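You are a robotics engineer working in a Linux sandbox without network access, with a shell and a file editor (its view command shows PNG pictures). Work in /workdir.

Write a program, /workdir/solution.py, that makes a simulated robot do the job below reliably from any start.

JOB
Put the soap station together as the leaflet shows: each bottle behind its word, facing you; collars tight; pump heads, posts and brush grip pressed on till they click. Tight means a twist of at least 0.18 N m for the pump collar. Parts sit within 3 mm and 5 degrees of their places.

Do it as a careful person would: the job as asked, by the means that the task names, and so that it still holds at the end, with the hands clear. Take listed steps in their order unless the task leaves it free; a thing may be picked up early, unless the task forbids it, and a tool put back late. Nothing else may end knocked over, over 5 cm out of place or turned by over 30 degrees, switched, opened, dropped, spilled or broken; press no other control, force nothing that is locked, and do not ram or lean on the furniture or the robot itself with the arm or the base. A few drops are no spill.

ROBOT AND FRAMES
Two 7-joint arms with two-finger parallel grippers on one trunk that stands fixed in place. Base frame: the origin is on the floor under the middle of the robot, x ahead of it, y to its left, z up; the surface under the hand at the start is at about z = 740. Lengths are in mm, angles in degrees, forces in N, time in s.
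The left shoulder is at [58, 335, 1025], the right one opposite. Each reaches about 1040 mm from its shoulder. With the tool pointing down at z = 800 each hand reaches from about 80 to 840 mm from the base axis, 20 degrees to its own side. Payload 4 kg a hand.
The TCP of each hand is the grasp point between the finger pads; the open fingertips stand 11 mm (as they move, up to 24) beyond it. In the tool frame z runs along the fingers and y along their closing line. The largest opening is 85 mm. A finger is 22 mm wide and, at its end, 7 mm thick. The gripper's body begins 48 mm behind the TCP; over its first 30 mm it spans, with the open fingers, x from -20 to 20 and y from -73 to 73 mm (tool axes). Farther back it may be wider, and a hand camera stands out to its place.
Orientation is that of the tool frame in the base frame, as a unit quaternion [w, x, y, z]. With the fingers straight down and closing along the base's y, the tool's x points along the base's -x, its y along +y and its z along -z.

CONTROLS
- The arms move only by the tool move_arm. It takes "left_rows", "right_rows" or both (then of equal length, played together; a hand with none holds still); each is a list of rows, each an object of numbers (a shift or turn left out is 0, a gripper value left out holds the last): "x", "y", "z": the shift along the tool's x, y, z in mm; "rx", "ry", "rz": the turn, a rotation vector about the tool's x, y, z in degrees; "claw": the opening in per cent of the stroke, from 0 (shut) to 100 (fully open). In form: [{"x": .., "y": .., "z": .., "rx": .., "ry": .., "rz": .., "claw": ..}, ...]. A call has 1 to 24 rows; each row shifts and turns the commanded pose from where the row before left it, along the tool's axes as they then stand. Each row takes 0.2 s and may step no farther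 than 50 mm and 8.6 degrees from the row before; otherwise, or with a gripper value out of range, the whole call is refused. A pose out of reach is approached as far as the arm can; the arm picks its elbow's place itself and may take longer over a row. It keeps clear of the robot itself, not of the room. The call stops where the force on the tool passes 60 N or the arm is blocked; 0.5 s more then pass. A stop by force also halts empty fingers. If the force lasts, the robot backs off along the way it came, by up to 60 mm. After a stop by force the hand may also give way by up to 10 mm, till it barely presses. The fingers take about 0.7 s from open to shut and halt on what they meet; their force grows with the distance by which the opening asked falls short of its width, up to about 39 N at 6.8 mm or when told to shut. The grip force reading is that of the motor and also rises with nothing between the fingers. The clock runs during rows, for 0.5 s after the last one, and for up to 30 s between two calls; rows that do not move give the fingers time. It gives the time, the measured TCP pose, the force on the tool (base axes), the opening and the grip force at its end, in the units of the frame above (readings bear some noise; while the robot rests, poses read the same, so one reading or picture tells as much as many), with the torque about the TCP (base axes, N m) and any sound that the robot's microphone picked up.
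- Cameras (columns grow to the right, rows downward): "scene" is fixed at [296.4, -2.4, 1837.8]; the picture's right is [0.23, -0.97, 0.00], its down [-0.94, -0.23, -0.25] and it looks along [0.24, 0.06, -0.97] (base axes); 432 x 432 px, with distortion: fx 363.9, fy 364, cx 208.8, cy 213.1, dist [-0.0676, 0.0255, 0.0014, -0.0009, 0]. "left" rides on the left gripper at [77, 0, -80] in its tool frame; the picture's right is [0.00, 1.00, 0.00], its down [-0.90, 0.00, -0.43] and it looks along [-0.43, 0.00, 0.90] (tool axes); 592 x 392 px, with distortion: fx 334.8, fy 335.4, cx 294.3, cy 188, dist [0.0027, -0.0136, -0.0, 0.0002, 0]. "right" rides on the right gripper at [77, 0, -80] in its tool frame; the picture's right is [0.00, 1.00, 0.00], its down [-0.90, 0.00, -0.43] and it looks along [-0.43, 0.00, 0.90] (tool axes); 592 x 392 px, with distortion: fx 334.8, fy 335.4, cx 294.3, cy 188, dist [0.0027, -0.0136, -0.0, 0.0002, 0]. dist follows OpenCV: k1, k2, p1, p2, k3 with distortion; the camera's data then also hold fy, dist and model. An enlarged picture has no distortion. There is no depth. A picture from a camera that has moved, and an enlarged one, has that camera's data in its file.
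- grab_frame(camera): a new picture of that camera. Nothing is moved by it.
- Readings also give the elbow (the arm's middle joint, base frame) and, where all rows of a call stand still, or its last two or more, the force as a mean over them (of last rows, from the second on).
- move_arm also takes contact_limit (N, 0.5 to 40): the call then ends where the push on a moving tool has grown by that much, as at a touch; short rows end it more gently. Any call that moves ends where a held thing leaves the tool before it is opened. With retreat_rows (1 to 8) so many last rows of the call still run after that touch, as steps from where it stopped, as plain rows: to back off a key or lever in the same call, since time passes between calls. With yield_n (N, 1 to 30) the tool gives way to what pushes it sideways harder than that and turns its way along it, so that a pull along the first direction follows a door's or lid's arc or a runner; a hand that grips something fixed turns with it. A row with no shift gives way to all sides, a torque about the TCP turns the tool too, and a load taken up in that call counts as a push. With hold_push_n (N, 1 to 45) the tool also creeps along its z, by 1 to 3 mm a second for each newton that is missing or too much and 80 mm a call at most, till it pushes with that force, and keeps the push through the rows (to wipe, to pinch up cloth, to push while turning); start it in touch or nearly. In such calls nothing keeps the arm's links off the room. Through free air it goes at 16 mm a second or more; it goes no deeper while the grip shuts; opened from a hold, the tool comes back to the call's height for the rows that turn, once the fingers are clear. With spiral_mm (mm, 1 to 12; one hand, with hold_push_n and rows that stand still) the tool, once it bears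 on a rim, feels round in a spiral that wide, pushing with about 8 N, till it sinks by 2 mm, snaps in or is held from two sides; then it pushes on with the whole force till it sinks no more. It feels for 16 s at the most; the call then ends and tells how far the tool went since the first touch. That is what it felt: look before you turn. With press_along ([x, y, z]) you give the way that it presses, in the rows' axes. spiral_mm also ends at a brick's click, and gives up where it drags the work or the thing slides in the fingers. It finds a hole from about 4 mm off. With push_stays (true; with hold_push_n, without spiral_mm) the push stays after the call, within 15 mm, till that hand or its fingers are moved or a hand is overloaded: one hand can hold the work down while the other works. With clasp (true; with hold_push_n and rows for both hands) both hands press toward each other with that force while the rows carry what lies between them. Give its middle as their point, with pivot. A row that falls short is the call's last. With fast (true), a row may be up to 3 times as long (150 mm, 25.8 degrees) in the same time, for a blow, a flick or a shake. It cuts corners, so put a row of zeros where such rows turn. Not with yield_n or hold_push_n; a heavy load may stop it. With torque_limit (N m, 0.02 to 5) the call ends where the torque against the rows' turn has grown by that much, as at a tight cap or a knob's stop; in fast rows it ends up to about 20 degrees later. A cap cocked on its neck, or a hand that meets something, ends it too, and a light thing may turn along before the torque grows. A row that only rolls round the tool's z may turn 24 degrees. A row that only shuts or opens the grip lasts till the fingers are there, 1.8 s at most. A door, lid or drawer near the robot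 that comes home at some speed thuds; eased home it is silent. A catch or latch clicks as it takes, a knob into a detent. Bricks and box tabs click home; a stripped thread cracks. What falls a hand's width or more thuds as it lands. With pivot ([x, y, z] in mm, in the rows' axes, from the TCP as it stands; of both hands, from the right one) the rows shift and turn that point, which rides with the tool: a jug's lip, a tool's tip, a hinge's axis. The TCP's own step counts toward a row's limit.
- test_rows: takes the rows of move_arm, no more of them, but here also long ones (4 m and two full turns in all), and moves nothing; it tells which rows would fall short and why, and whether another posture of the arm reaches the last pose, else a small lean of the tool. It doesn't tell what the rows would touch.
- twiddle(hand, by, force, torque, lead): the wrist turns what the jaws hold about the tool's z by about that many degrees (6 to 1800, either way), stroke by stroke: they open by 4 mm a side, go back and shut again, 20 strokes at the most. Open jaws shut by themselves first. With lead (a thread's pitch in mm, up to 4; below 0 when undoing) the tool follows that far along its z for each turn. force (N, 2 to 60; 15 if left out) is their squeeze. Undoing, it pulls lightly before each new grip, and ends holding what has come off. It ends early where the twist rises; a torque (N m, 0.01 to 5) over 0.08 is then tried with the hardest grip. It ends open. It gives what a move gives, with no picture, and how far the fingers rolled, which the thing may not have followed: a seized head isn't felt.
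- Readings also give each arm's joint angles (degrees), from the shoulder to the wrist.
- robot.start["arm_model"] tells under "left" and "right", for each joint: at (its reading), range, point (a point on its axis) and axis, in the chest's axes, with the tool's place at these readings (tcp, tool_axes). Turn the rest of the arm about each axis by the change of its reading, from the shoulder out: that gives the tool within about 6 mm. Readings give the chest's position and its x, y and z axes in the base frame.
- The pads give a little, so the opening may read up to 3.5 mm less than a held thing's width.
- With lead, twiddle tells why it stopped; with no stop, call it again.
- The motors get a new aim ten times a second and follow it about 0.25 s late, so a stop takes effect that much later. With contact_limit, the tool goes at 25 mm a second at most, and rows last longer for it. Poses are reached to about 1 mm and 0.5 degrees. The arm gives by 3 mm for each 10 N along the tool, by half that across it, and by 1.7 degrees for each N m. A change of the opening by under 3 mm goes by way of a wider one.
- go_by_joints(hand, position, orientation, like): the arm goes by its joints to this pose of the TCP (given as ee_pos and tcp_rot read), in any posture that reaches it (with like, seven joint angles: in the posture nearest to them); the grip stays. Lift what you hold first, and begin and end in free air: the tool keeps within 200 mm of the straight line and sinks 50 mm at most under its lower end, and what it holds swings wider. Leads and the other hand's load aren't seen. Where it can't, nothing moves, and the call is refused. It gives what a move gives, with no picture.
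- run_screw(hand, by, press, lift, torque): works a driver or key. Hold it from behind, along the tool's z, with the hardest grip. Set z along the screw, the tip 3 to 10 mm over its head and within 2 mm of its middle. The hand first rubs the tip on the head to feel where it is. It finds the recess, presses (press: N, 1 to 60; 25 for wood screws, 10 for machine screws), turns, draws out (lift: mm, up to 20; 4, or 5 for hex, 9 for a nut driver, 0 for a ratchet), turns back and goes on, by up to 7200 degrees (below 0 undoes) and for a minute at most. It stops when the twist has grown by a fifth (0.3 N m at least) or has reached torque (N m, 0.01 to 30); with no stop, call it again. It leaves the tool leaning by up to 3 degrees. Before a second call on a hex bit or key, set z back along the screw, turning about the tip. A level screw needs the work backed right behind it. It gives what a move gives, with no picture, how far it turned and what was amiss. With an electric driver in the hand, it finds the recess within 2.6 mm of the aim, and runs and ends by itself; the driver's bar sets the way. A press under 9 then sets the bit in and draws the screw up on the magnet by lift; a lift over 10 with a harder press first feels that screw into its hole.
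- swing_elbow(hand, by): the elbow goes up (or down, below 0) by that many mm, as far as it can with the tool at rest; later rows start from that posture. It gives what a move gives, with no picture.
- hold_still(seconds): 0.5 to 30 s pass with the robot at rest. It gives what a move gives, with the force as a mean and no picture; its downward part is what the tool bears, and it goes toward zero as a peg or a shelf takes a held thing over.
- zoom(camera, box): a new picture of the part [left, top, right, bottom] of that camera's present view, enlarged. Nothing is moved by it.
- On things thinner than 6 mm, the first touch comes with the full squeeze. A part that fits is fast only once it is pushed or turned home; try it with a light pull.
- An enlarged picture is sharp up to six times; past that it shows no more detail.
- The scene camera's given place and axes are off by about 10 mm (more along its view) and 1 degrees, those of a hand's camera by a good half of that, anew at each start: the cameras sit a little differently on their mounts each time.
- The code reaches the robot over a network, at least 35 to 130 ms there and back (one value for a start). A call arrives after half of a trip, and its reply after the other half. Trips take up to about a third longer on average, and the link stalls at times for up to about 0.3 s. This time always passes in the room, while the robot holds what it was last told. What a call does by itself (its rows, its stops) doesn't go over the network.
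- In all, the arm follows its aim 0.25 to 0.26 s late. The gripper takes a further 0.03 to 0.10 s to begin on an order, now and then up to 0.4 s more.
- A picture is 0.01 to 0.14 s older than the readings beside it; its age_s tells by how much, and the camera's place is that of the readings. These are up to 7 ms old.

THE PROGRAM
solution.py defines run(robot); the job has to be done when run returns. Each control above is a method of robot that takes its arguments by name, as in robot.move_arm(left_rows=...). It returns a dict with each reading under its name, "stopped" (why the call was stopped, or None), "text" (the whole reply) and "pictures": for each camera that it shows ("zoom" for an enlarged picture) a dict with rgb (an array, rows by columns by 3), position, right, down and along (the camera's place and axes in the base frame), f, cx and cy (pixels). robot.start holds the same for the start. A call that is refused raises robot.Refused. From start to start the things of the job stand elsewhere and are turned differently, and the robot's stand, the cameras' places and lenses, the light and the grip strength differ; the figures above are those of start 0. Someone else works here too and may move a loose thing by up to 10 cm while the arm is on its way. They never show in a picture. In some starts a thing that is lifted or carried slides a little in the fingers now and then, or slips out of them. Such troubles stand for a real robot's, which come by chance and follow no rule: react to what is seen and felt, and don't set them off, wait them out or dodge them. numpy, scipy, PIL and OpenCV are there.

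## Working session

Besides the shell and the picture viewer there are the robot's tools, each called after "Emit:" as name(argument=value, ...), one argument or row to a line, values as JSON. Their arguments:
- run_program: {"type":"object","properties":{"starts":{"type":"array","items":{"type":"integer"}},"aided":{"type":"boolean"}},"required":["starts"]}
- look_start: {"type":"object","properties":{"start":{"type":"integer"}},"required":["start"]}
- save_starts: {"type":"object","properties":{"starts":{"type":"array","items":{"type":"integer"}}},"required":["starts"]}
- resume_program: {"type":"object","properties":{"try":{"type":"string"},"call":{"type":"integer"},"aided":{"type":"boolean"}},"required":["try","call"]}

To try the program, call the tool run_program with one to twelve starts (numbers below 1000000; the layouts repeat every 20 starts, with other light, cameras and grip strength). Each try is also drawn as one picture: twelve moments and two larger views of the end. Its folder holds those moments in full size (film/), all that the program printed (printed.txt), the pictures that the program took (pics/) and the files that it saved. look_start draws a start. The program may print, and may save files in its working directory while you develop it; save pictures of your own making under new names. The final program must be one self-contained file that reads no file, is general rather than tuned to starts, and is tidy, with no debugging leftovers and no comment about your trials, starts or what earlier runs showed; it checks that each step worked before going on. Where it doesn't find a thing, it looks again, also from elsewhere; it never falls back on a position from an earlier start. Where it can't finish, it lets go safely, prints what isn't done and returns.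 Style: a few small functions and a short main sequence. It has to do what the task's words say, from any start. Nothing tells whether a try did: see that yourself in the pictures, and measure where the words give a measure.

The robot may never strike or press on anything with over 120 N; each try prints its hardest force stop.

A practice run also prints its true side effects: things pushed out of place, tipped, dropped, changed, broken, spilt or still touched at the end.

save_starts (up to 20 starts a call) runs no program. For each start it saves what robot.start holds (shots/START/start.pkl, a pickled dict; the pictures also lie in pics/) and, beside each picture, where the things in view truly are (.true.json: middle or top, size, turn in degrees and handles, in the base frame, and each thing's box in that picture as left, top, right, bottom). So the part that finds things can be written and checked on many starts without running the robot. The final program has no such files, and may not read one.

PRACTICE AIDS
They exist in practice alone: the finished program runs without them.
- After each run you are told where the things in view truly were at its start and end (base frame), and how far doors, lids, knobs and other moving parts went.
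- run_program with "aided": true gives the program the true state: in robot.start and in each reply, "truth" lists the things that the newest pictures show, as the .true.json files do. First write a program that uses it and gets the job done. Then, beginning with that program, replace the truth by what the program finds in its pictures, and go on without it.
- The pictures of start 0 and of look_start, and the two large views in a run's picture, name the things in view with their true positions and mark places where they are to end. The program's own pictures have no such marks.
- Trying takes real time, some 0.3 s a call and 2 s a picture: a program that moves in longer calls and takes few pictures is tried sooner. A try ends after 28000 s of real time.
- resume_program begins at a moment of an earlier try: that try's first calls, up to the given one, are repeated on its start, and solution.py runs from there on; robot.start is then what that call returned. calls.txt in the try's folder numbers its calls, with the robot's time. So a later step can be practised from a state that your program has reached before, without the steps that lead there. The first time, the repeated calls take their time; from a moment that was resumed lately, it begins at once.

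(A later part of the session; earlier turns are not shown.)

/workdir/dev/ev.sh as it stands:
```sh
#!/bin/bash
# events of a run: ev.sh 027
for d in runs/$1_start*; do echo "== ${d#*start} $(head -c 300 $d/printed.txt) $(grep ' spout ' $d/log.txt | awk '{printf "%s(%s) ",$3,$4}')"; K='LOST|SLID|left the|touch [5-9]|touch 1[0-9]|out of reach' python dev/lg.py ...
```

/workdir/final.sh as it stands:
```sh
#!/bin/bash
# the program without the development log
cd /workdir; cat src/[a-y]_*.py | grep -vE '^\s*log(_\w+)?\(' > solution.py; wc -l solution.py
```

Emit:
run_program(
  starts=[404,421,422,426,428,429,430,433,434,435,437,438],
  aided=true,
)

```text
start 404: the program ran to its end; ended at 1049 s after 529 calls; force stops 0; side effects: none; picture: runs/032_start404/film.png
truly, at the start (base frame, mm): soap station base middle [532.0, -63.0, 764.0], turned 91.0 degrees; white soap bottle middle [446.0, 358.0, 795.0], turned -51.0 degrees; pump insert middle [521.0, 208.0, 810.0], turned 88.0 degrees; teal soap bottle middle [418.0, 156.0, 795.0], turned -10.0 degrees; pump insert middle [518.0, 148.0, 810.0], turned 88.0 degrees; sponge divider middle [599.0, -302.0, 783.0], turned -83.0 degrees; sponge grate middle [544.0, -569.0, 754.0], turned 120.0 degrees; brush head middle [364.0, -226.0, 762.0], turned 153.0 degrees; cloth rail middle [308.0, -383.0, 746.0], turned -85.0 degrees; pump collar middle [314.0, 10.0, 749.0], turned 49.0 degrees; pump head middle [362.0, -72.0, 749.0], turned -95.0 degrees; rail post middle [607.0, -361.0, 811.0], turned 97.0 degrees; pump collar middle [310.0, 352.0, 749.0], turned 42.0 degrees; pump head middle [389.0, 37.0, 749.0], turned 61.0 degrees; rail post middle [613.0, -414.0, 811.0], turned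 97.0 degrees; brush grip middle [378.0, -350.0, 756.0], turned 74.0 degrees
truly, at the end (base frame, mm): soap station base middle [531.0, -104.0, 764.0], turned -90.0 degrees; white soap bottle middle [518.0, -156.0, 807.0], turned -89.0 degrees; pump insert middle [519.0, -156.0, 836.0], turned 61.0 degrees; teal soap bottle middle [518.0, -221.0, 807.0], turned -90.0 degrees; pump insert middle [518.0, -222.0, 836.0], turned 60.0 degrees; sponge divider middle [518.0, -44.0, 783.0], turned -90.0 degrees; sponge grate middle [519.0, -89.0, 766.0], turned 90.0 degrees; brush head middle [518.0, 2.0, 774.0], turned 163.0 degrees; cloth rail middle [583.0, -36.0, 885.0], turned -90.0 degrees; pump collar middle [518.0, -221.0, 858.0], turned 6.0 degrees; pump head middle [503.0, -221.0, 894.0], turned -91.0 degrees; rail post middle [583.0, 34.0, 833.0], turned 148.0 degrees; pump collar middle [518.0, -156.0, 858.0], turned 4.0 degrees; pump head middle [505.0, -156.0, 894.0], turned -90.0 degrees; rail post middle [583.0, -106.0, 833.0], turned 16.0 degrees; brush grip middle [518.0, 2.0, 802.0], turned 106.0 degrees
truly, parts that move: pizza box lid flap turns from 90 (shut) to 0 (open) degrees: 0 at the start, 0 to 0 on the way, 0 at the end

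start 421: the program ran to its end; ended at 922 s after 482 calls; force stops 0; side effects: none; picture: runs/032_start421/film.png
truly, at the start (base frame, mm): soap station base middle [554.0, 12.0, 764.0], turned -93.0 degrees; white soap bottle middle [353.0, 459.0, 795.0], turned -76.0 degrees; pump insert middle [564.0, 367.0, 810.0], turned 90.0 degrees; teal soap bottle middle [452.0, 297.0, 795.0], turned 45.0 degrees; pump insert middle [563.0, 307.0, 810.0], turned 90.0 degrees; sponge divider middle [510.0, -196.0, 783.0], turned -99.0 degrees; sponge grate middle [463.0, -458.0, 754.0], turned -154.0 degrees; brush head middle [322.0, 5.0, 762.0], turned 82.0 degrees; cloth rail middle [384.0, -98.0, 746.0], turned 161.0 degrees; pump collar middle [691.0, 215.0, 749.0], turned 149.0 degrees; pump head middle [439.0, 97.0, 749.0], turned 133.0 degrees; rail post middle [500.0, -255.0, 811.0], turned 81.0 degrees; pump collar middle [325.0, 322.0, 749.0], turned -130.0 degrees; pump head middle [443.0, 177.0, 749.0], turned 10.0 degrees; rail post middle [491.0, -308.0, 811.0], turned 81.0 degrees; brush grip middle [582.0, -388.0, 756.0], turned 50.0 degrees
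truly, at the end (base frame, mm): soap station base middle [554.0, 11.0, 764.0], turned -92.0 degrees; white soap bottle middle [538.0, -41.0, 807.0], turned -92.0 degrees; teal soap bottle middle [536.0, -107.0, 807.0], turned -92.0 degrees; sponge divider middle [543.0, 72.0, 783.0], turned -93.0 degrees; sponge grate middle [543.0, 28.0, 766.0], turned -92.0 degrees; brush head middle [546.0, 117.0, 774.0], turned 114.0 degrees; cloth rail middle [608.0, 78.0, 885.0], turned 88.0 degrees; pump collar middle [536.0, -107.0, 858.0], turned 102.0 degrees; pump head middle [524.0, -39.0, 894.0], turned -93.0 degrees; rail post middle [612.0, 147.0, 833.0], turned 107.0 degrees; pump collar middle [538.0, -41.0, 858.0], turned -175.0 degrees; pump head middle [522.0, -106.0, 894.0], turned -93.0 degrees; rail post middle [606.0, 7.0, 833.0], turned 105.0 degrees; brush grip middle [546.0, 117.0, 802.0], turned 93.0 degrees; pizza box lid flap middle [455.0, -703.0, 741.0], turned to 0.0 degrees (shut 90.0, open 0.0); pump holder middle [563.0, 337.0, 788.0], turned -90.0 degrees
truly, parts that move: pizza box lid flap turns from 90 (shut) to 0 (open) degrees: 0 at the start, 0 to 0 on the way, 0 at the end

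start 422: the program ran to its end; ended at 863 s after 469 calls; force stops 0; side effects: none; picture: runs/032_start422/film.png
truly, at the start (base frame, mm): soap station base middle [523.0, -19.0, 764.0], turned -90.0 degrees; white soap bottle middle [512.0, 372.0, 795.0], turned -108.0 degrees; pump insert middle [616.0, 309.0, 810.0], turned 125.0 degrees; teal soap bottle middle [336.0, 176.0, 795.0], turned -35.0 degrees; pump insert middle [651.0, 260.0, 810.0], turned 125.0 degrees; sponge divider middle [502.0, -244.0, 783.0], turned -106.0 degrees; sponge grate middle [474.0, -460.0, 754.0], turned 106.0 degrees; brush head middle [372.0, -262.0, 762.0], turned 97.0 degrees; cloth rail middle [371.0, -20.0, 746.0], turned -60.0 degrees; pump collar middle [278.0, -26.0, 749.0], turned -6.0 degrees; pump head middle [417.0, 170.0, 749.0], turned -6.0 degrees; rail post middle [486.0, -302.0, 811.0], turned 74.0 degrees; pump collar middle [288.0, -170.0, 749.0], turned 148.0 degrees; pump head middle [334.0, 101.0, 749.0], turned -68.0 degrees; rail post middle [471.0, -353.0, 811.0], turned 74.0 degrees; brush grip middle [330.0, -386.0, 756.0], turned -69.0 degrees
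truly, at the end (base frame, mm): soap station base middle [523.0, -19.0, 764.0], turned -90.0 degrees; white soap bottle middle [511.0, -72.0, 807.0], turned -90.0 degrees; teal soap bottle middle [511.0, -137.0, 807.0], turned -90.0 degrees; sponge divider middle [510.0, 40.0, 783.0], turned -90.0 degrees; sponge grate middle [512.0, -3.0, 766.0], turned 90.0 degrees; brush head middle [512.0, 86.0, 774.0], turned 133.0 degrees; cloth rail middle [575.0, 48.0, 885.0], turned -90.0 degrees; pump collar middle [511.0, -137.0, 858.0], turned -47.0 degrees; pump head middle [496.0, -73.0, 894.0], turned -91.0 degrees; rail post middle [575.0, -21.0, 833.0], turned 103.0 degrees; pump collar middle [511.0, -72.0, 858.0], turned 157.0 degrees; pump head middle [497.0, -137.0, 894.0], turned -90.0 degrees; rail post middle [575.0, 119.0, 833.0], turned 82.0 degrees; brush grip middle [512.0, 86.0, 802.0], turned 17.0 degrees; pizza box lid flap middle [455.0, -753.0, 741.0], turned to 0.0 degrees (shut 90.0, open 0.0); post holder middle [487.0, -297.0, 753.0], turned -106.0 degrees
truly, parts that move: pizza box lid flap turns from 90 (shut) to 0 (open) degrees: 0 at the start, 0 to 0 on the way, 0 at the end

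start 426: the program ran to its end; ended at 774 s after 396 calls; force stops 0; side effects: none; picture: runs/032_start426/film.png
truly, at the start (base frame, mm): soap station base middle [618.0, 54.0, 764.0], turned -88.0 degrees; white soap bottle middle [443.0, 435.0, 795.0], turned -173.0 degrees; pump insert middle [664.0, 332.0, 810.0], turned 105.0 degrees; teal soap bottle middle [550.0, 279.0, 795.0], turned -48.0 degrees; pump insert middle [680.0, 274.0, 810.0], turned 105.0 degrees; sponge divider middle [679.0, -209.0, 783.0], turned -78.0 degrees; sponge grate middle [485.0, -381.0, 754.0], turned 135.0 degrees; brush head middle [509.0, -217.0, 762.0], turned -124.0 degrees; cloth rail middle [446.0, 14.0, 746.0], turned 46.0 degrees; pump collar middle [466.0, 172.0, 749.0], turned -99.0 degrees; pump head middle [487.0, 351.0, 749.0], turned -97.0 degrees; rail post middle [691.0, -267.0, 811.0], turned 102.0 degrees; pump collar middle [408.0, 148.0, 749.0], turned 131.0 degrees; pump head middle [737.0, -25.0, 749.0], turned -178.0 degrees; rail post middle [702.0, -319.0, 811.0], turned 102.0 degrees; brush grip middle [740.0, 99.0, 756.0], turned -80.0 degrees
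truly, at the end (base frame, mm): soap station base middle [618.0, 54.0, 764.0], turned -88.0 degrees; white soap bottle middle [607.0, 2.0, 807.0], turned -87.0 degrees; teal soap bottle middle [610.0, -64.0, 807.0], turned -88.0 degrees; sponge divider middle [603.0, 114.0, 783.0], turned -88.0 degrees; sponge grate middle [604.0, 70.0, 766.0], turned 92.0 degrees; brush head middle [602.0, 159.0, 774.0], turned -117.0 degrees; cloth rail middle [668.0, 124.0, 885.0], turned 92.0 degrees; pump collar middle [607.0, 2.0, 858.0], turned -140.0 degrees; pump head middle [596.0, -65.0, 894.0], turned -88.0 degrees; rail post middle [666.0, 194.0, 833.0], turned 154.0 degrees; pump collar middle [610.0, -64.0, 858.0], turned 91.0 degrees; pump head middle [593.0, 2.0, 894.0], turned -89.0 degrees; rail post middle [671.0, 54.0, 833.0], turned 133.0 degrees; brush grip middle [602.0, 159.0, 802.0], turned -108.0 degrees

start 428: the program ran to its end; ended at 772 s after 403 calls; force stops 0; side effects: none; picture: runs/032_start428/film.png
truly, at the start (base frame, mm): soap station base middle [555.0, 153.0, 764.0], turned -92.0 degrees; white soap bottle middle [405.0, 545.0, 795.0], turned -125.0 degrees; pump insert middle [565.0, 461.0, 810.0], turned 98.0 degrees; teal soap bottle middle [386.0, 393.0, 795.0], turned -96.0 degrees; pump insert middle [573.0, 402.0, 810.0], turned 98.0 degrees; sponge divider middle [580.0, -62.0, 783.0], turned -103.0 degrees; sponge grate middle [339.0, -339.0, 754.0], turned -77.0 degrees; brush head middle [394.0, -69.0, 762.0], turned 179.0 degrees; cloth rail middle [281.0, -175.0, 746.0], turned 85.0 degrees; pump collar middle [332.0, 293.0, 749.0], turned 37.0 degrees; pump head middle [474.0, 350.0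, 749.0], turned 133.0 degrees; rail post middle [567.0, -120.0, 811.0], turned 77.0 degrees; pump collar middle [308.0, -35.0, 749.0], turned -177.0 degrees; pump head middle [398.0, 317.0, 749.0], turned 139.0 degrees; rail post middle [556.0, -172.0, 811.0], turned 77.0 degrees; brush grip middle [342.0, -135.0, 756.0], turned -15.0 degrees
truly, at the end (base frame, mm): soap station base middle [555.0, 153.0, 764.0], turned -92.0 degrees; white soap bottle middle [540.0, 101.0, 807.0], turned -92.0 degrees; teal soap bottle middle [538.0, 36.0, 807.0], turned -91.0 degrees; sponge divider middle [545.0, 214.0, 783.0], turned -92.0 degrees; sponge grate middle [543.0, 170.0, 766.0], turned 88.0 degrees; brush head middle [545.0, 258.0, 774.0], turned -130.0 degrees; cloth rail middle [610.0, 219.0, 885.0], turned 88.0 degrees; pump collar middle [540.0, 101.0, 858.0], turned 13.0 degrees; pump head middle [526.0, 103.0, 894.0], turned -93.0 degrees; rail post middle [613.0, 289.0, 833.0], turned 105.0 degrees; pump collar middle [538.0, 36.0, 858.0], turned -159.0 degrees; pump head middle [524.0, 37.0, 894.0], turned -92.0 degrees; rail post middle [607.0, 149.0, 833.0], turned 125.0 degrees; brush grip middle [545.0, 258.0, 802.0], turned 32.0 degrees; pizza box lid flap middle [455.0, -603.0, 741.0], turned to 0.0 degrees (shut 90.0, open 0.0); pizza box left lid wing middle [349.0, -711.0, 741.0], turned to 0.0 degrees (shut 90.0, open 0.0)
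truly, parts that move: pizza box lid flap turns from 90 (shut) to 0 (open) degrees: 0 at the start, 0 to 0 on the way, 0 at the end; pizza box left lid wing turns from 90 (shut) to 0 (open) degrees: 0 at the start, 0 to 0 on the way, 0 at the end

start 429: the program ran to its end; ended at 981 s after 542 calls; force stops 0; side effects: none; picture: runs/032_start429/film.png
truly, at the start (base frame, mm): soap station base middle [475.0, -22.0, 764.0], turned 178.0 degrees; white soap bottle middle [323.0, 366.0, 795.0], turned -178.0 degrees; pump insert middle [610.0, 189.0, 810.0], turned 89.0 degrees; teal soap bottle middle [498.0, 115.0, 795.0], turned 41.0 degrees; pump insert middle [609.0, 129.0, 810.0], turned 89.0 degrees; sponge divider middle [521.0, -319.0, 783.0], turned -100.0 degrees; sponge grate middle [367.0, -437.0, 754.0], turned 121.0 degrees; brush head middle [505.0, -152.0, 762.0], turned 120.0 degrees; cloth rail middle [297.0, -286.0, 746.0], turned -74.0 degrees; pump collar middle [418.0, 261.0, 749.0], turned -74.0 degrees; pump head middle [297.0, 156.0, 749.0], turned -133.0 degrees; rail post middle [510.0, -378.0, 811.0], turned 80.0 degrees; pump collar middle [286.0, -54.0, 749.0], turned 4.0 degrees; pump head middle [388.0, -155.0, 749.0], turned -163.0 degrees; rail post middle [501.0, -430.0, 811.0], turned 80.0 degrees; brush grip middle [393.0, -263.0, 756.0], turned 154.0 degrees
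truly, at the end (base frame, mm): soap station base middle [474.0, -61.0, 764.0], turned -90.0 degrees; white soap bottle middle [460.0, -113.0, 807.0], turned -89.0 degrees; pump insert middle [461.0, -114.0, 836.0], turned 50.0 degrees; teal soap bottle middle [461.0, -179.0, 807.0], turned -90.0 degrees; sponge divider middle [460.0, -1.0, 783.0], turned -90.0 degrees; sponge grate middle [461.0, -45.0, 766.0], turned 90.0 degrees; brush head middle [463.0, 44.0, 774.0], turned 104.0 degrees; cloth rail middle [525.0, 7.0, 885.0], turned -90.0 degrees; pump collar middle [460.0, -113.0, 858.0], turned -114.0 degrees; pump head middle [447.0, -179.0, 894.0], turned -89.0 degrees; rail post middle [525.0, 77.0, 833.0], turned 129.0 degrees; pump collar middle [461.0, -179.0, 858.0], turned -41.0 degrees; pump head middle [446.0, -113.0, 894.0], turned -90.0 degrees; rail post middle [526.0, -63.0, 833.0], turned 129.0 degrees; brush grip middle [463.0, 44.0, 802.0], turned -176.0 degrees; post holder middle [510.0, -373.0, 753.0], turned -100.0 degrees

start 430: the program ran to its end; ended at 769 s after 412 calls; force stops 0; side effects: none; picture: runs/032_start430/film.png
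truly, at the start (base frame, mm): soap station base middle [531.0, 13.0, 764.0], turned -87.0 degrees; white soap bottle middle [440.0, 348.0, 795.0], turned 41.0 degrees; pump insert middle [555.0, 330.0, 810.0], turned 90.0 degrees; teal soap bottle middle [377.0, 223.0, 795.0], turned -138.0 degrees; pump insert middle [555.0, 270.0, 810.0], turned 90.0 degrees; sponge divider middle [554.0, -199.0, 783.0], turned -95.0 degrees; sponge grate middle [381.0, -445.0, 754.0], turned 71.0 degrees; brush head middle [644.0, -418.0, 762.0], turned 89.0 degrees; cloth rail middle [392.0, -281.0, 746.0], turned 39.0 degrees; pump collar middle [740.0, 323.0, 749.0], turned 133.0 degrees; pump head middle [399.0, 71.0, 749.0], turned 112.0 degrees; rail post middle [549.0, -258.0, 811.0], turned 85.0 degrees; pump collar middle [413.0, -61.0, 749.0], turned 145.0 degrees; pump head middle [289.0, 84.0, 749.0], turned -58.0 degrees; rail post middle [544.0, -311.0, 811.0], turned 85.0 degrees; brush grip middle [378.0, -151.0, 756.0], turned -3.0 degrees
truly, at the end (base frame, mm): soap station base middle [531.0, 13.0, 764.0], turned -87.0 degrees; white soap bottle middle [522.0, -39.0, 807.0], turned -88.0 degrees; pump insert middle [526.0, -105.0, 836.0], turned 52.0 degrees; teal soap bottle middle [525.0, -105.0, 807.0], turned -86.0 degrees; pump insert middle [522.0, -40.0, 836.0], turned 65.0 degrees; sponge divider middle [514.0, 72.0, 783.0], turned -86.0 degrees; sponge grate middle [516.0, 29.0, 766.0], turned 93.0 degrees; brush head middle [513.0, 119.0, 774.0], turned 143.0 degrees; cloth rail middle [580.0, 84.0, 885.0], turned 93.0 degrees; pump collar middle [522.0, -39.0, 858.0], turned 92.0 degrees; pump head middle [508.0, -41.0, 894.0], turned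 -87.0 degrees; rail post middle [583.0, 15.0, 833.0], turned 119.0 degrees; pump collar middle [525.0, -105.0, 858.0], turned 126.0 degrees; pump head middle [511.0, -106.0, 894.0], turned -86.0 degrees; rail post middle [575.0, 154.0, 833.0], turned 98.0 degrees; brush grip middle [513.0, 119.0, 802.0], turned 33.0 degrees

start 433: the program ran to its end; ended at 996 s after 506 calls; force stops 0; side effects: none; picture: runs/032_start433/film.png
truly, at the start (base frame, mm): soap station base middle [562.0, -42.0, 764.0], turned 93.0 degrees; white soap bottle middle [438.0, 310.0, 795.0], turned 111.0 degrees; pump insert middle [596.0, 254.0, 810.0], turned 76.0 degrees; teal soap bottle middle [381.0, 153.0, 795.0], turned -54.0 degrees; pump insert middle [582.0, 196.0, 810.0], turned 76.0 degrees; sponge divider middle [594.0, -313.0, 783.0], turned -88.0 degrees; sponge grate middle [427.0, -470.0, 754.0], turned -179.0 degrees; brush head middle [321.0, -254.0, 762.0], turned 106.0 degrees; cloth rail middle [328.0, -456.0, 746.0], turned -108.0 degrees; pump collar middle [535.0, 348.0, 749.0], turned -15.0 degrees; pump head middle [426.0, -80.0, 749.0], turned -2.0 degrees; rail post middle [596.0, -372.0, 811.0], turned 92.0 degrees; pump collar middle [290.0, 276.0, 749.0], turned 174.0 degrees; pump head middle [307.0, -158.0, 749.0], turned -74.0 degrees; rail post middle [597.0, -425.0, 811.0], turned 92.0 degrees; brush grip middle [431.0, -166.0, 756.0], turned 162.0 degrees
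truly, at the end (base frame, mm): soap station base middle [522.0, -42.0, 764.0], turned -90.0 degrees; white soap bottle middle [510.0, -94.0, 807.0], turned -91.0 degrees; pump insert middle [510.0, -159.0, 836.0], turned 41.0 degrees; teal soap bottle middle [509.0, -160.0, 807.0], turned -90.0 degrees; pump insert middle [510.0, -94.0, 836.0], turned 42.0 degrees; sponge divider middle [509.0, 18.0, 783.0], turned -89.0 degrees; sponge grate middle [509.0, -25.0, 766.0], turned -90.0 degrees; brush head middle [510.0, 63.0, 774.0], turned 137.0 degrees; cloth rail middle [574.0, 26.0, 885.0], turned -89.0 degrees; pump collar middle [509.0, -160.0, 858.0], turned -79.0 degrees; pump head middle [495.0, -94.0, 894.0], turned -90.0 degrees; rail post middle [574.0, -43.0, 833.0], turned 125.0 degrees; pump collar middle [510.0, -94.0, 858.0], turned 108.0 degrees; pump head middle [495.0, -160.0, 894.0], turned -90.0 degrees; rail post middle [574.0, 97.0, 833.0], turned 139.0 degrees; brush grip middle [510.0, 63.0, 802.0], turned -168.0 degrees

start 434: the program ran to its end; ended at 953 s after 475 calls; force stops 0; side effects: none; picture: runs/032_start434/film.png
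truly, at the start (base frame, mm): soap station base middle [535.0, 113.0, 764.0], turned -89.0 degrees; white soap bottle middle [270.0, 498.0, 795.0], turned -104.0 degrees; pump insert middle [491.0, 435.0, 810.0], turned 116.0 degrees; teal soap bottle middle [254.0, 409.0, 795.0], turned 146.0 degrees; pump insert middle [518.0, 381.0, 810.0], turned 116.0 degrees; sponge divider middle [519.0, -102.0, 783.0], turned -93.0 degrees; sponge grate middle [512.0, -349.0, 754.0], turned 104.0 degrees; brush head middle [348.0, -108.0, 762.0], turned 9.0 degrees; cloth rail middle [278.0, -152.0, 746.0], turned 85.0 degrees; pump collar middle [419.0, 134.0, 749.0], turned 157.0 degrees; pump head middle [399.0, 335.0, 749.0], turned 21.0 degrees; rail post middle [516.0, -162.0, 811.0], turned 87.0 degrees; pump collar middle [292.0, 85.0, 749.0], turned -84.0 degrees; pump head middle [352.0, 192.0, 749.0], turned 168.0 degrees; rail post middle [513.0, -215.0, 811.0], turned 87.0 degrees; brush grip middle [344.0, -207.0, 756.0], turned -83.0 degrees
truly, at the end (base frame, mm): soap station base middle [535.0, 113.0, 764.0], turned -89.0 degrees; white soap bottle middle [522.0, 60.0, 807.0], turned -89.0 degrees; teal soap bottle middle [523.0, -6.0, 807.0], turned -88.0 degrees; sponge divider middle [523.0, 173.0, 783.0], turned -89.0 degrees; sponge grate middle [523.0, 129.0, 766.0], turned 91.0 degrees; brush head middle [522.0, 217.0, 774.0], turned 63.0 degrees; cloth rail middle [586.0, 181.0, 885.0], turned 91.0 degrees; pump collar middle [522.0, 60.0, 858.0], turned 109.0 degrees; pump head middle [508.0, 59.0, 894.0], turned -89.0 degrees; rail post middle [586.0, 251.0, 833.0], turned 109.0 degrees; pump collar middle [523.0, -6.0, 858.0], turned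 -83.0 degrees; pump head middle [509.0, -5.0, 894.0], turned -89.0 degrees; rail post middle [587.0, 111.0, 833.0], turned 117.0 degrees; brush grip middle [522.0, 217.0, 802.0], turned -24.0 degrees; pizza box lid flap middle [405.0, -603.0, 741.0], turned to 0.0 degrees (shut 90.0, open 0.0); pump holder middle [505.0, 406.0, 788.0], turned -63.0 degrees
truly, parts that move: pizza box lid flap turns from 90 (shut) to 0 (open) degrees: 0 at the start, 0 to 0 on the way, 0 at the end

start 435: the program ran to its end; ended at 809 s after 414 calls; force stops 0; side effects: none; picture: runs/032_start435/film.png
truly, at the start (base frame, mm): soap station base middle [458.0, -1.0, 764.0], turned -88.0 degrees; white soap bottle middle [562.0, 428.0, 795.0], turned 155.0 degrees; pump insert middle [560.0, 286.0, 810.0], turned 95.0 degrees; teal soap bottle middle [449.0, 249.0, 795.0], turned -170.0 degrees; pump insert middle [565.0, 227.0, 810.0], turned 95.0 degrees; sponge divider middle [606.0, -251.0, 783.0], turned -95.0 degrees; sponge grate middle [385.0, -441.0, 754.0], turned 58.0 degrees; brush head middle [477.0, -327.0, 762.0], turned 158.0 degrees; cloth rail middle [311.0, -197.0, 746.0], turned -103.0 degrees; pump collar middle [338.0, 92.0, 749.0], turned 83.0 degrees; pump head middle [622.0, 19.0, 749.0], turned 39.0 degrees; rail post middle [601.0, -311.0, 811.0], turned 85.0 degrees; pump collar middle [598.0, 96.0, 749.0], turned 71.0 degrees; pump head middle [633.0, -83.0, 749.0], turned -176.0 degrees; rail post middle [596.0, -363.0, 811.0], turned 85.0 degrees; brush grip middle [442.0, -258.0, 756.0], turned 89.0 degrees
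truly, at the end (base frame, mm): soap station base middle [458.0, -1.0, 764.0], turned -88.0 degrees; white soap bottle middle [446.0, -53.0, 807.0], turned -88.0 degrees; teal soap bottle middle [448.0, -119.0, 807.0], turned -88.0 degrees; sponge divider middle [442.0, 58.0, 783.0], turned -88.0 degrees; sponge grate middle [444.0, 16.0, 766.0], turned 92.0 degrees; brush head middle [442.0, 105.0, 774.0], turned -152.0 degrees; cloth rail middle [507.0, 68.0, 885.0], turned -88.0 degrees; pump collar middle [446.0, -53.0, 858.0], turned 73.0 degrees; pump head middle [433.0, -120.0, 894.0], turned -89.0 degrees; rail post middle [510.0, -2.0, 833.0], turned 118.0 degrees; pump collar middle [448.0, -119.0, 858.0], turned 32.0 degrees; pump head middle [432.0, -54.0, 894.0], turned -88.0 degrees; rail post middle [506.0, 138.0, 833.0], turned 117.0 degrees; brush grip middle [442.0, 105.0, 802.0], turned 91.0 degrees; pizza box lid flap middle [455.0, -753.0, 741.0], turned to 0.0 degrees (shut 90.0, open 0.0); pizza box left lid wing middle [349.0, -861.0, 741.0], turned to 0.0 degrees (shut 90.0, open 0.0)
truly, parts that move: pizza box lid flap turns from 90 (shut) to 0 (open) degrees: 0 at the start, 0 to 0 on the way, 0 at the end; pizza box left lid wing turns from 90 (shut) to 0 (open) degrees: 0 at the start, 0 to 0 on the way, 0 at the end

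start 437: the program ran to its end; ended at 861 s after 430 calls; force stops 0; side effects: none; picture: runs/032_start437/film.png
truly, at the start (base frame, mm): soap station base middle [658.0, 68.0, 764.0], turned -86.0 degrees; white soap bottle middle [470.0, 413.0, 795.0], turned 3.0 degrees; pump insert middle [661.0, 424.0, 810.0], turned 100.0 degrees; teal soap bottle middle [548.0, 300.0, 795.0], turned -149.0 degrees; pump insert middle [671.0, 365.0, 810.0], turned 100.0 degrees; sponge divider middle [648.0, -150.0, 783.0], turned -93.0 degrees; sponge grate middle [618.0, -417.0, 754.0], turned -119.0 degrees; brush head middle [540.0, -286.0, 762.0], turned 172.0 degrees; cloth rail middle [435.0, -20.0, 746.0], turned 44.0 degrees; pump collar middle [410.0, 290.0, 749.0], turned 163.0 degrees; pump head middle [507.0, 137.0, 749.0], turned 35.0 degrees; rail post middle [645.0, -210.0, 811.0], turned 87.0 degrees; pump collar middle [520.0, 211.0, 749.0], turned 143.0 degrees; pump head middle [422.0, 132.0, 749.0], turned -64.0 degrees; rail post middle [642.0, -263.0, 811.0], turned 87.0 degrees; brush grip middle [414.0, -226.0, 756.0], turned -46.0 degrees
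truly, at the end (base frame, mm): soap station base middle [658.0, 68.0, 764.0], turned -86.0 degrees; white soap bottle middle [648.0, 16.0, 807.0], turned -85.0 degrees; teal soap bottle middle [654.0, -51.0, 807.0], turned -88.0 degrees; sponge divider middle [640.0, 127.0, 783.0], turned -86.0 degrees; sponge grate middle [643.0, 83.0, 766.0], turned -86.0 degrees; brush head middle [636.0, 171.0, 774.0], turned 178.0 degrees; cloth rail middle [704.0, 140.0, 885.0], turned 94.0 degrees; pump collar middle [648.0, 16.0, 858.0], turned 119.0 degrees; pump head middle [634.0, 15.0, 894.0], turned -85.0 degrees; rail post middle [699.0, 210.0, 833.0], turned 119.0 degrees; pump collar middle [654.0, -51.0, 858.0], turned 145.0 degrees; pump head middle [640.0, -51.0, 894.0], turned -86.0 degrees; rail post middle [710.0, 70.0, 833.0], turned 119.0 degrees; brush grip middle [636.0, 171.0, 802.0], turned -12.0 degrees; pizza box lid flap middle [555.0, -653.0, 741.0], turned to 0.0 degrees (shut 90.0, open 0.0); pizza box left lid wing middle [449.0, -761.0, 741.0], turned to 0.0 degrees (shut 90.0, open 0.0)
truly, parts that move: pizza box lid flap turns from 90 (shut) to 0 (open) degrees: 0 at the start, 0 to 0 on the way, 0 at the end; pizza box left lid wing turns from 90 (shut) to 0 (open) degrees: 0 at the start, 0 to 0 on the way, 0 at the end

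start 438: the program ran to its end; ended at 798 s after 398 calls; force stops 0; side effects: none; picture: runs/032_start438/film.png
truly, at the start (base frame, mm): soap station base middle [472.0, 58.0, 764.0], turned -92.0 degrees; white soap bottle middle [316.0, 440.0, 795.0], turned 86.0 degrees; pump insert middle [519.0, 357.0, 810.0], turned 97.0 degrees; teal soap bottle middle [431.0, 261.0, 795.0], turned -90.0 degrees; pump insert middle [526.0, 297.0, 810.0], turned 97.0 degrees; sponge divider middle [612.0, -191.0, 783.0], turned -125.0 degrees; sponge grate middle [390.0, -402.0, 754.0], turned 36.0 degrees; brush head middle [421.0, -197.0, 762.0], turned -168.0 degrees; cloth rail middle [312.0, -200.0, 746.0], turned 123.0 degrees; pump collar middle [339.0, -82.0, 749.0], turned 52.0 degrees; pump head middle [334.0, 218.0, 749.0], turned 14.0 degrees; rail post middle [578.0, -240.0, 811.0], turned 55.0 degrees; pump collar middle [355.0, 79.0, 749.0], turned 109.0 degrees; pump head middle [425.0, -264.0, 749.0], turned 104.0 degrees; rail post middle [548.0, -283.0, 811.0], turned 55.0 degrees; brush grip middle [495.0, -375.0, 756.0], turned -170.0 degrees
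truly, at the end (base frame, mm): soap station base middle [472.0, 58.0, 764.0], turned -92.0 degrees; white soap bottle middle [458.0, 7.0, 807.0], turned -91.0 degrees; teal soap bottle middle [457.0, -59.0, 807.0], turned -92.0 degrees; sponge divider middle [462.0, 118.0, 783.0], turned -91.0 degrees; sponge grate middle [459.0, 76.0, 766.0], turned 88.0 degrees; brush head middle [464.0, 163.0, 774.0], turned -140.0 degrees; cloth rail middle [527.0, 124.0, 885.0], turned 88.0 degrees; pump collar middle [457.0, -59.0, 858.0], turned 45.0 degrees; pump head middle [443.0, -59.0, 894.0], turned -91.0 degrees; rail post middle [524.0, 55.0, 833.0], turned 79.0 degrees; pump collar middle [458.0, 7.0, 858.0], turned 65.0 degrees; pump head middle [443.0, 7.0, 894.0], turned -92.0 degrees; rail post middle [528.0, 195.0, 833.0], turned 100.0 degrees; brush grip middle [464.0, 163.0, 802.0], turned -105.0 degrees; pizza box lid flap middle [455.0, -653.0, 741.0], turned to 0.0 degrees (shut 90.0, open 0.0); pizza box left lid wing middle [349.0, -761.0, 741.0], turned to 0.0 degrees (shut 90.0, open 0.0)
truly, parts that move: pizza box lid flap turns from 90 (shut) to 0 (open) degrees: 0 at the start, 0 to 0 on the way, 0 at the end; pizza box left lid wing turns from 90 (shut) to 0 (open) degrees: 0 at the start, 0 to 0 on the way, 0 at the end
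```

```bash
cd /workdir; cp -r src keep/src_032; dev/ev.sh 032 5 | cut -c1-420; grep -h 'FIT word' runs/032*/log.txt | awk '{print $4,$5}' | sort -k2 -n | head -3; grep -h "torque asked" runs/032_start404/log.txt | sed 's/.*\] \[//' | cut -c1-330; python dev/t24.py | cut -c1-130; ./final.sh; python dev/lint.py
```

```text
== 404  -2.00(0.71) 0.00(0.73) 
746 LOST HEAD|747 r [377. 41.2 783.9] w 0.20 ['the held thing left the tool|797 r [415. -126.6 838.4] w 0.00 ['the held thing left the tool|797 LOST HEAD|890 r [599.6 -217.5 898.3] w 0.00 ['the held thing left the tool|
== 421  1.00(0.44) -1.00(0.61) 
188 touch 5 [0.7 -0.2 5.9]|191 touch 6 [-0.8 -0.8 5.9]|195 touch 7 [-0.9 -0.7 5.6]|198 touch 8 [-0.8 -0.4 5.9]|201 touch 9 [-1.4 0.3 5.9]|
== 422  2.50(1.38) 0.00(0.63) 2.50(1.33) -1.00(0.59) 

== 426  0.50(0.74) 0.00(0.57) 
435 touch 5 [0.6 -0.7 1.2]|
== 428  1.50(0.66) 1.00(1.73) 

== 429  3.00(1.27) 1.50(0.39) 0.50(0.55) 
436 SLID|
== 430  0.50(0.74) -0.50(0.78) 

== 433  1.00(0.69) 1.00(0.74) 
157 LOST HEAD|308 SLID|486 SLID|881 r [468.2 -272.6 859.6] w 0.00 ['the held thing left the tool|881 LOST POST|
== 434  0.00(0.64) 2.00(0.48) 
207 SLID|236 l [386.1 -47.9 783.1] w 0.10 ['the held thing left the tool|236 LOST GRIP|361 SLID|
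== 435  -0.50(0.27) 0.00(0.66) 
206 LOST GRIP|
== 437  6.50(1.12) -0.50(0.60) -2.00(1.24) 
281 SLID|524 SLID|551 touch 5 [1.6 -0.6 3.2]|
== 438  2.00(1.68) 1.00(0.46) 

WHITE 0.14
WHITE 0.16
WHITE 0.18
'fingers rolled: 723.0', 'strokes: 7', 'stopped: the twist at the wrist rose to the torque asked for']
'fingers rolled: 712.0', 'strokes: 6', 'stopped: the twist at the wrist rose to the torque asked for']
1511 solution.py
```

```bash
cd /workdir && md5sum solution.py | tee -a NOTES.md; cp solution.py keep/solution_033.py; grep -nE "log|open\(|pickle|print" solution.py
```

```text
a4b4f476068f431e9b17d31d6e6c976b  solution.py
353:# Ranges of log(R/G), log(G/B) and log(G), each counted from the table's own colour.
379:        self.image = np.log(cv2.GaussianBlur(rgb, (0, 0), 0.7).clip(0) + 20)
382:        red, green, blue = np.log(cv2.GaussianBlur(rgb, (0, 0), 1).clip(0) + 4).transpose(2, 0, 1)
579:        bare = cv2.morphologyEx(np.uint8(share > 0.35), cv2.MORPH_OPEN, np.ones((5, 5)))
580:        return share, cv2.morphologyEx(np.pad(bare, 50), cv2.MORPH_CLOSE, np.ones((91, 91)))[50:-50, 50:-50] > 0
1502:        print(f"Not done: bringing the hands clear ({trouble}).")
1510:        print(f"Not done: {', '.join(name for name, _, _ in todo)} ({trouble}).")
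```

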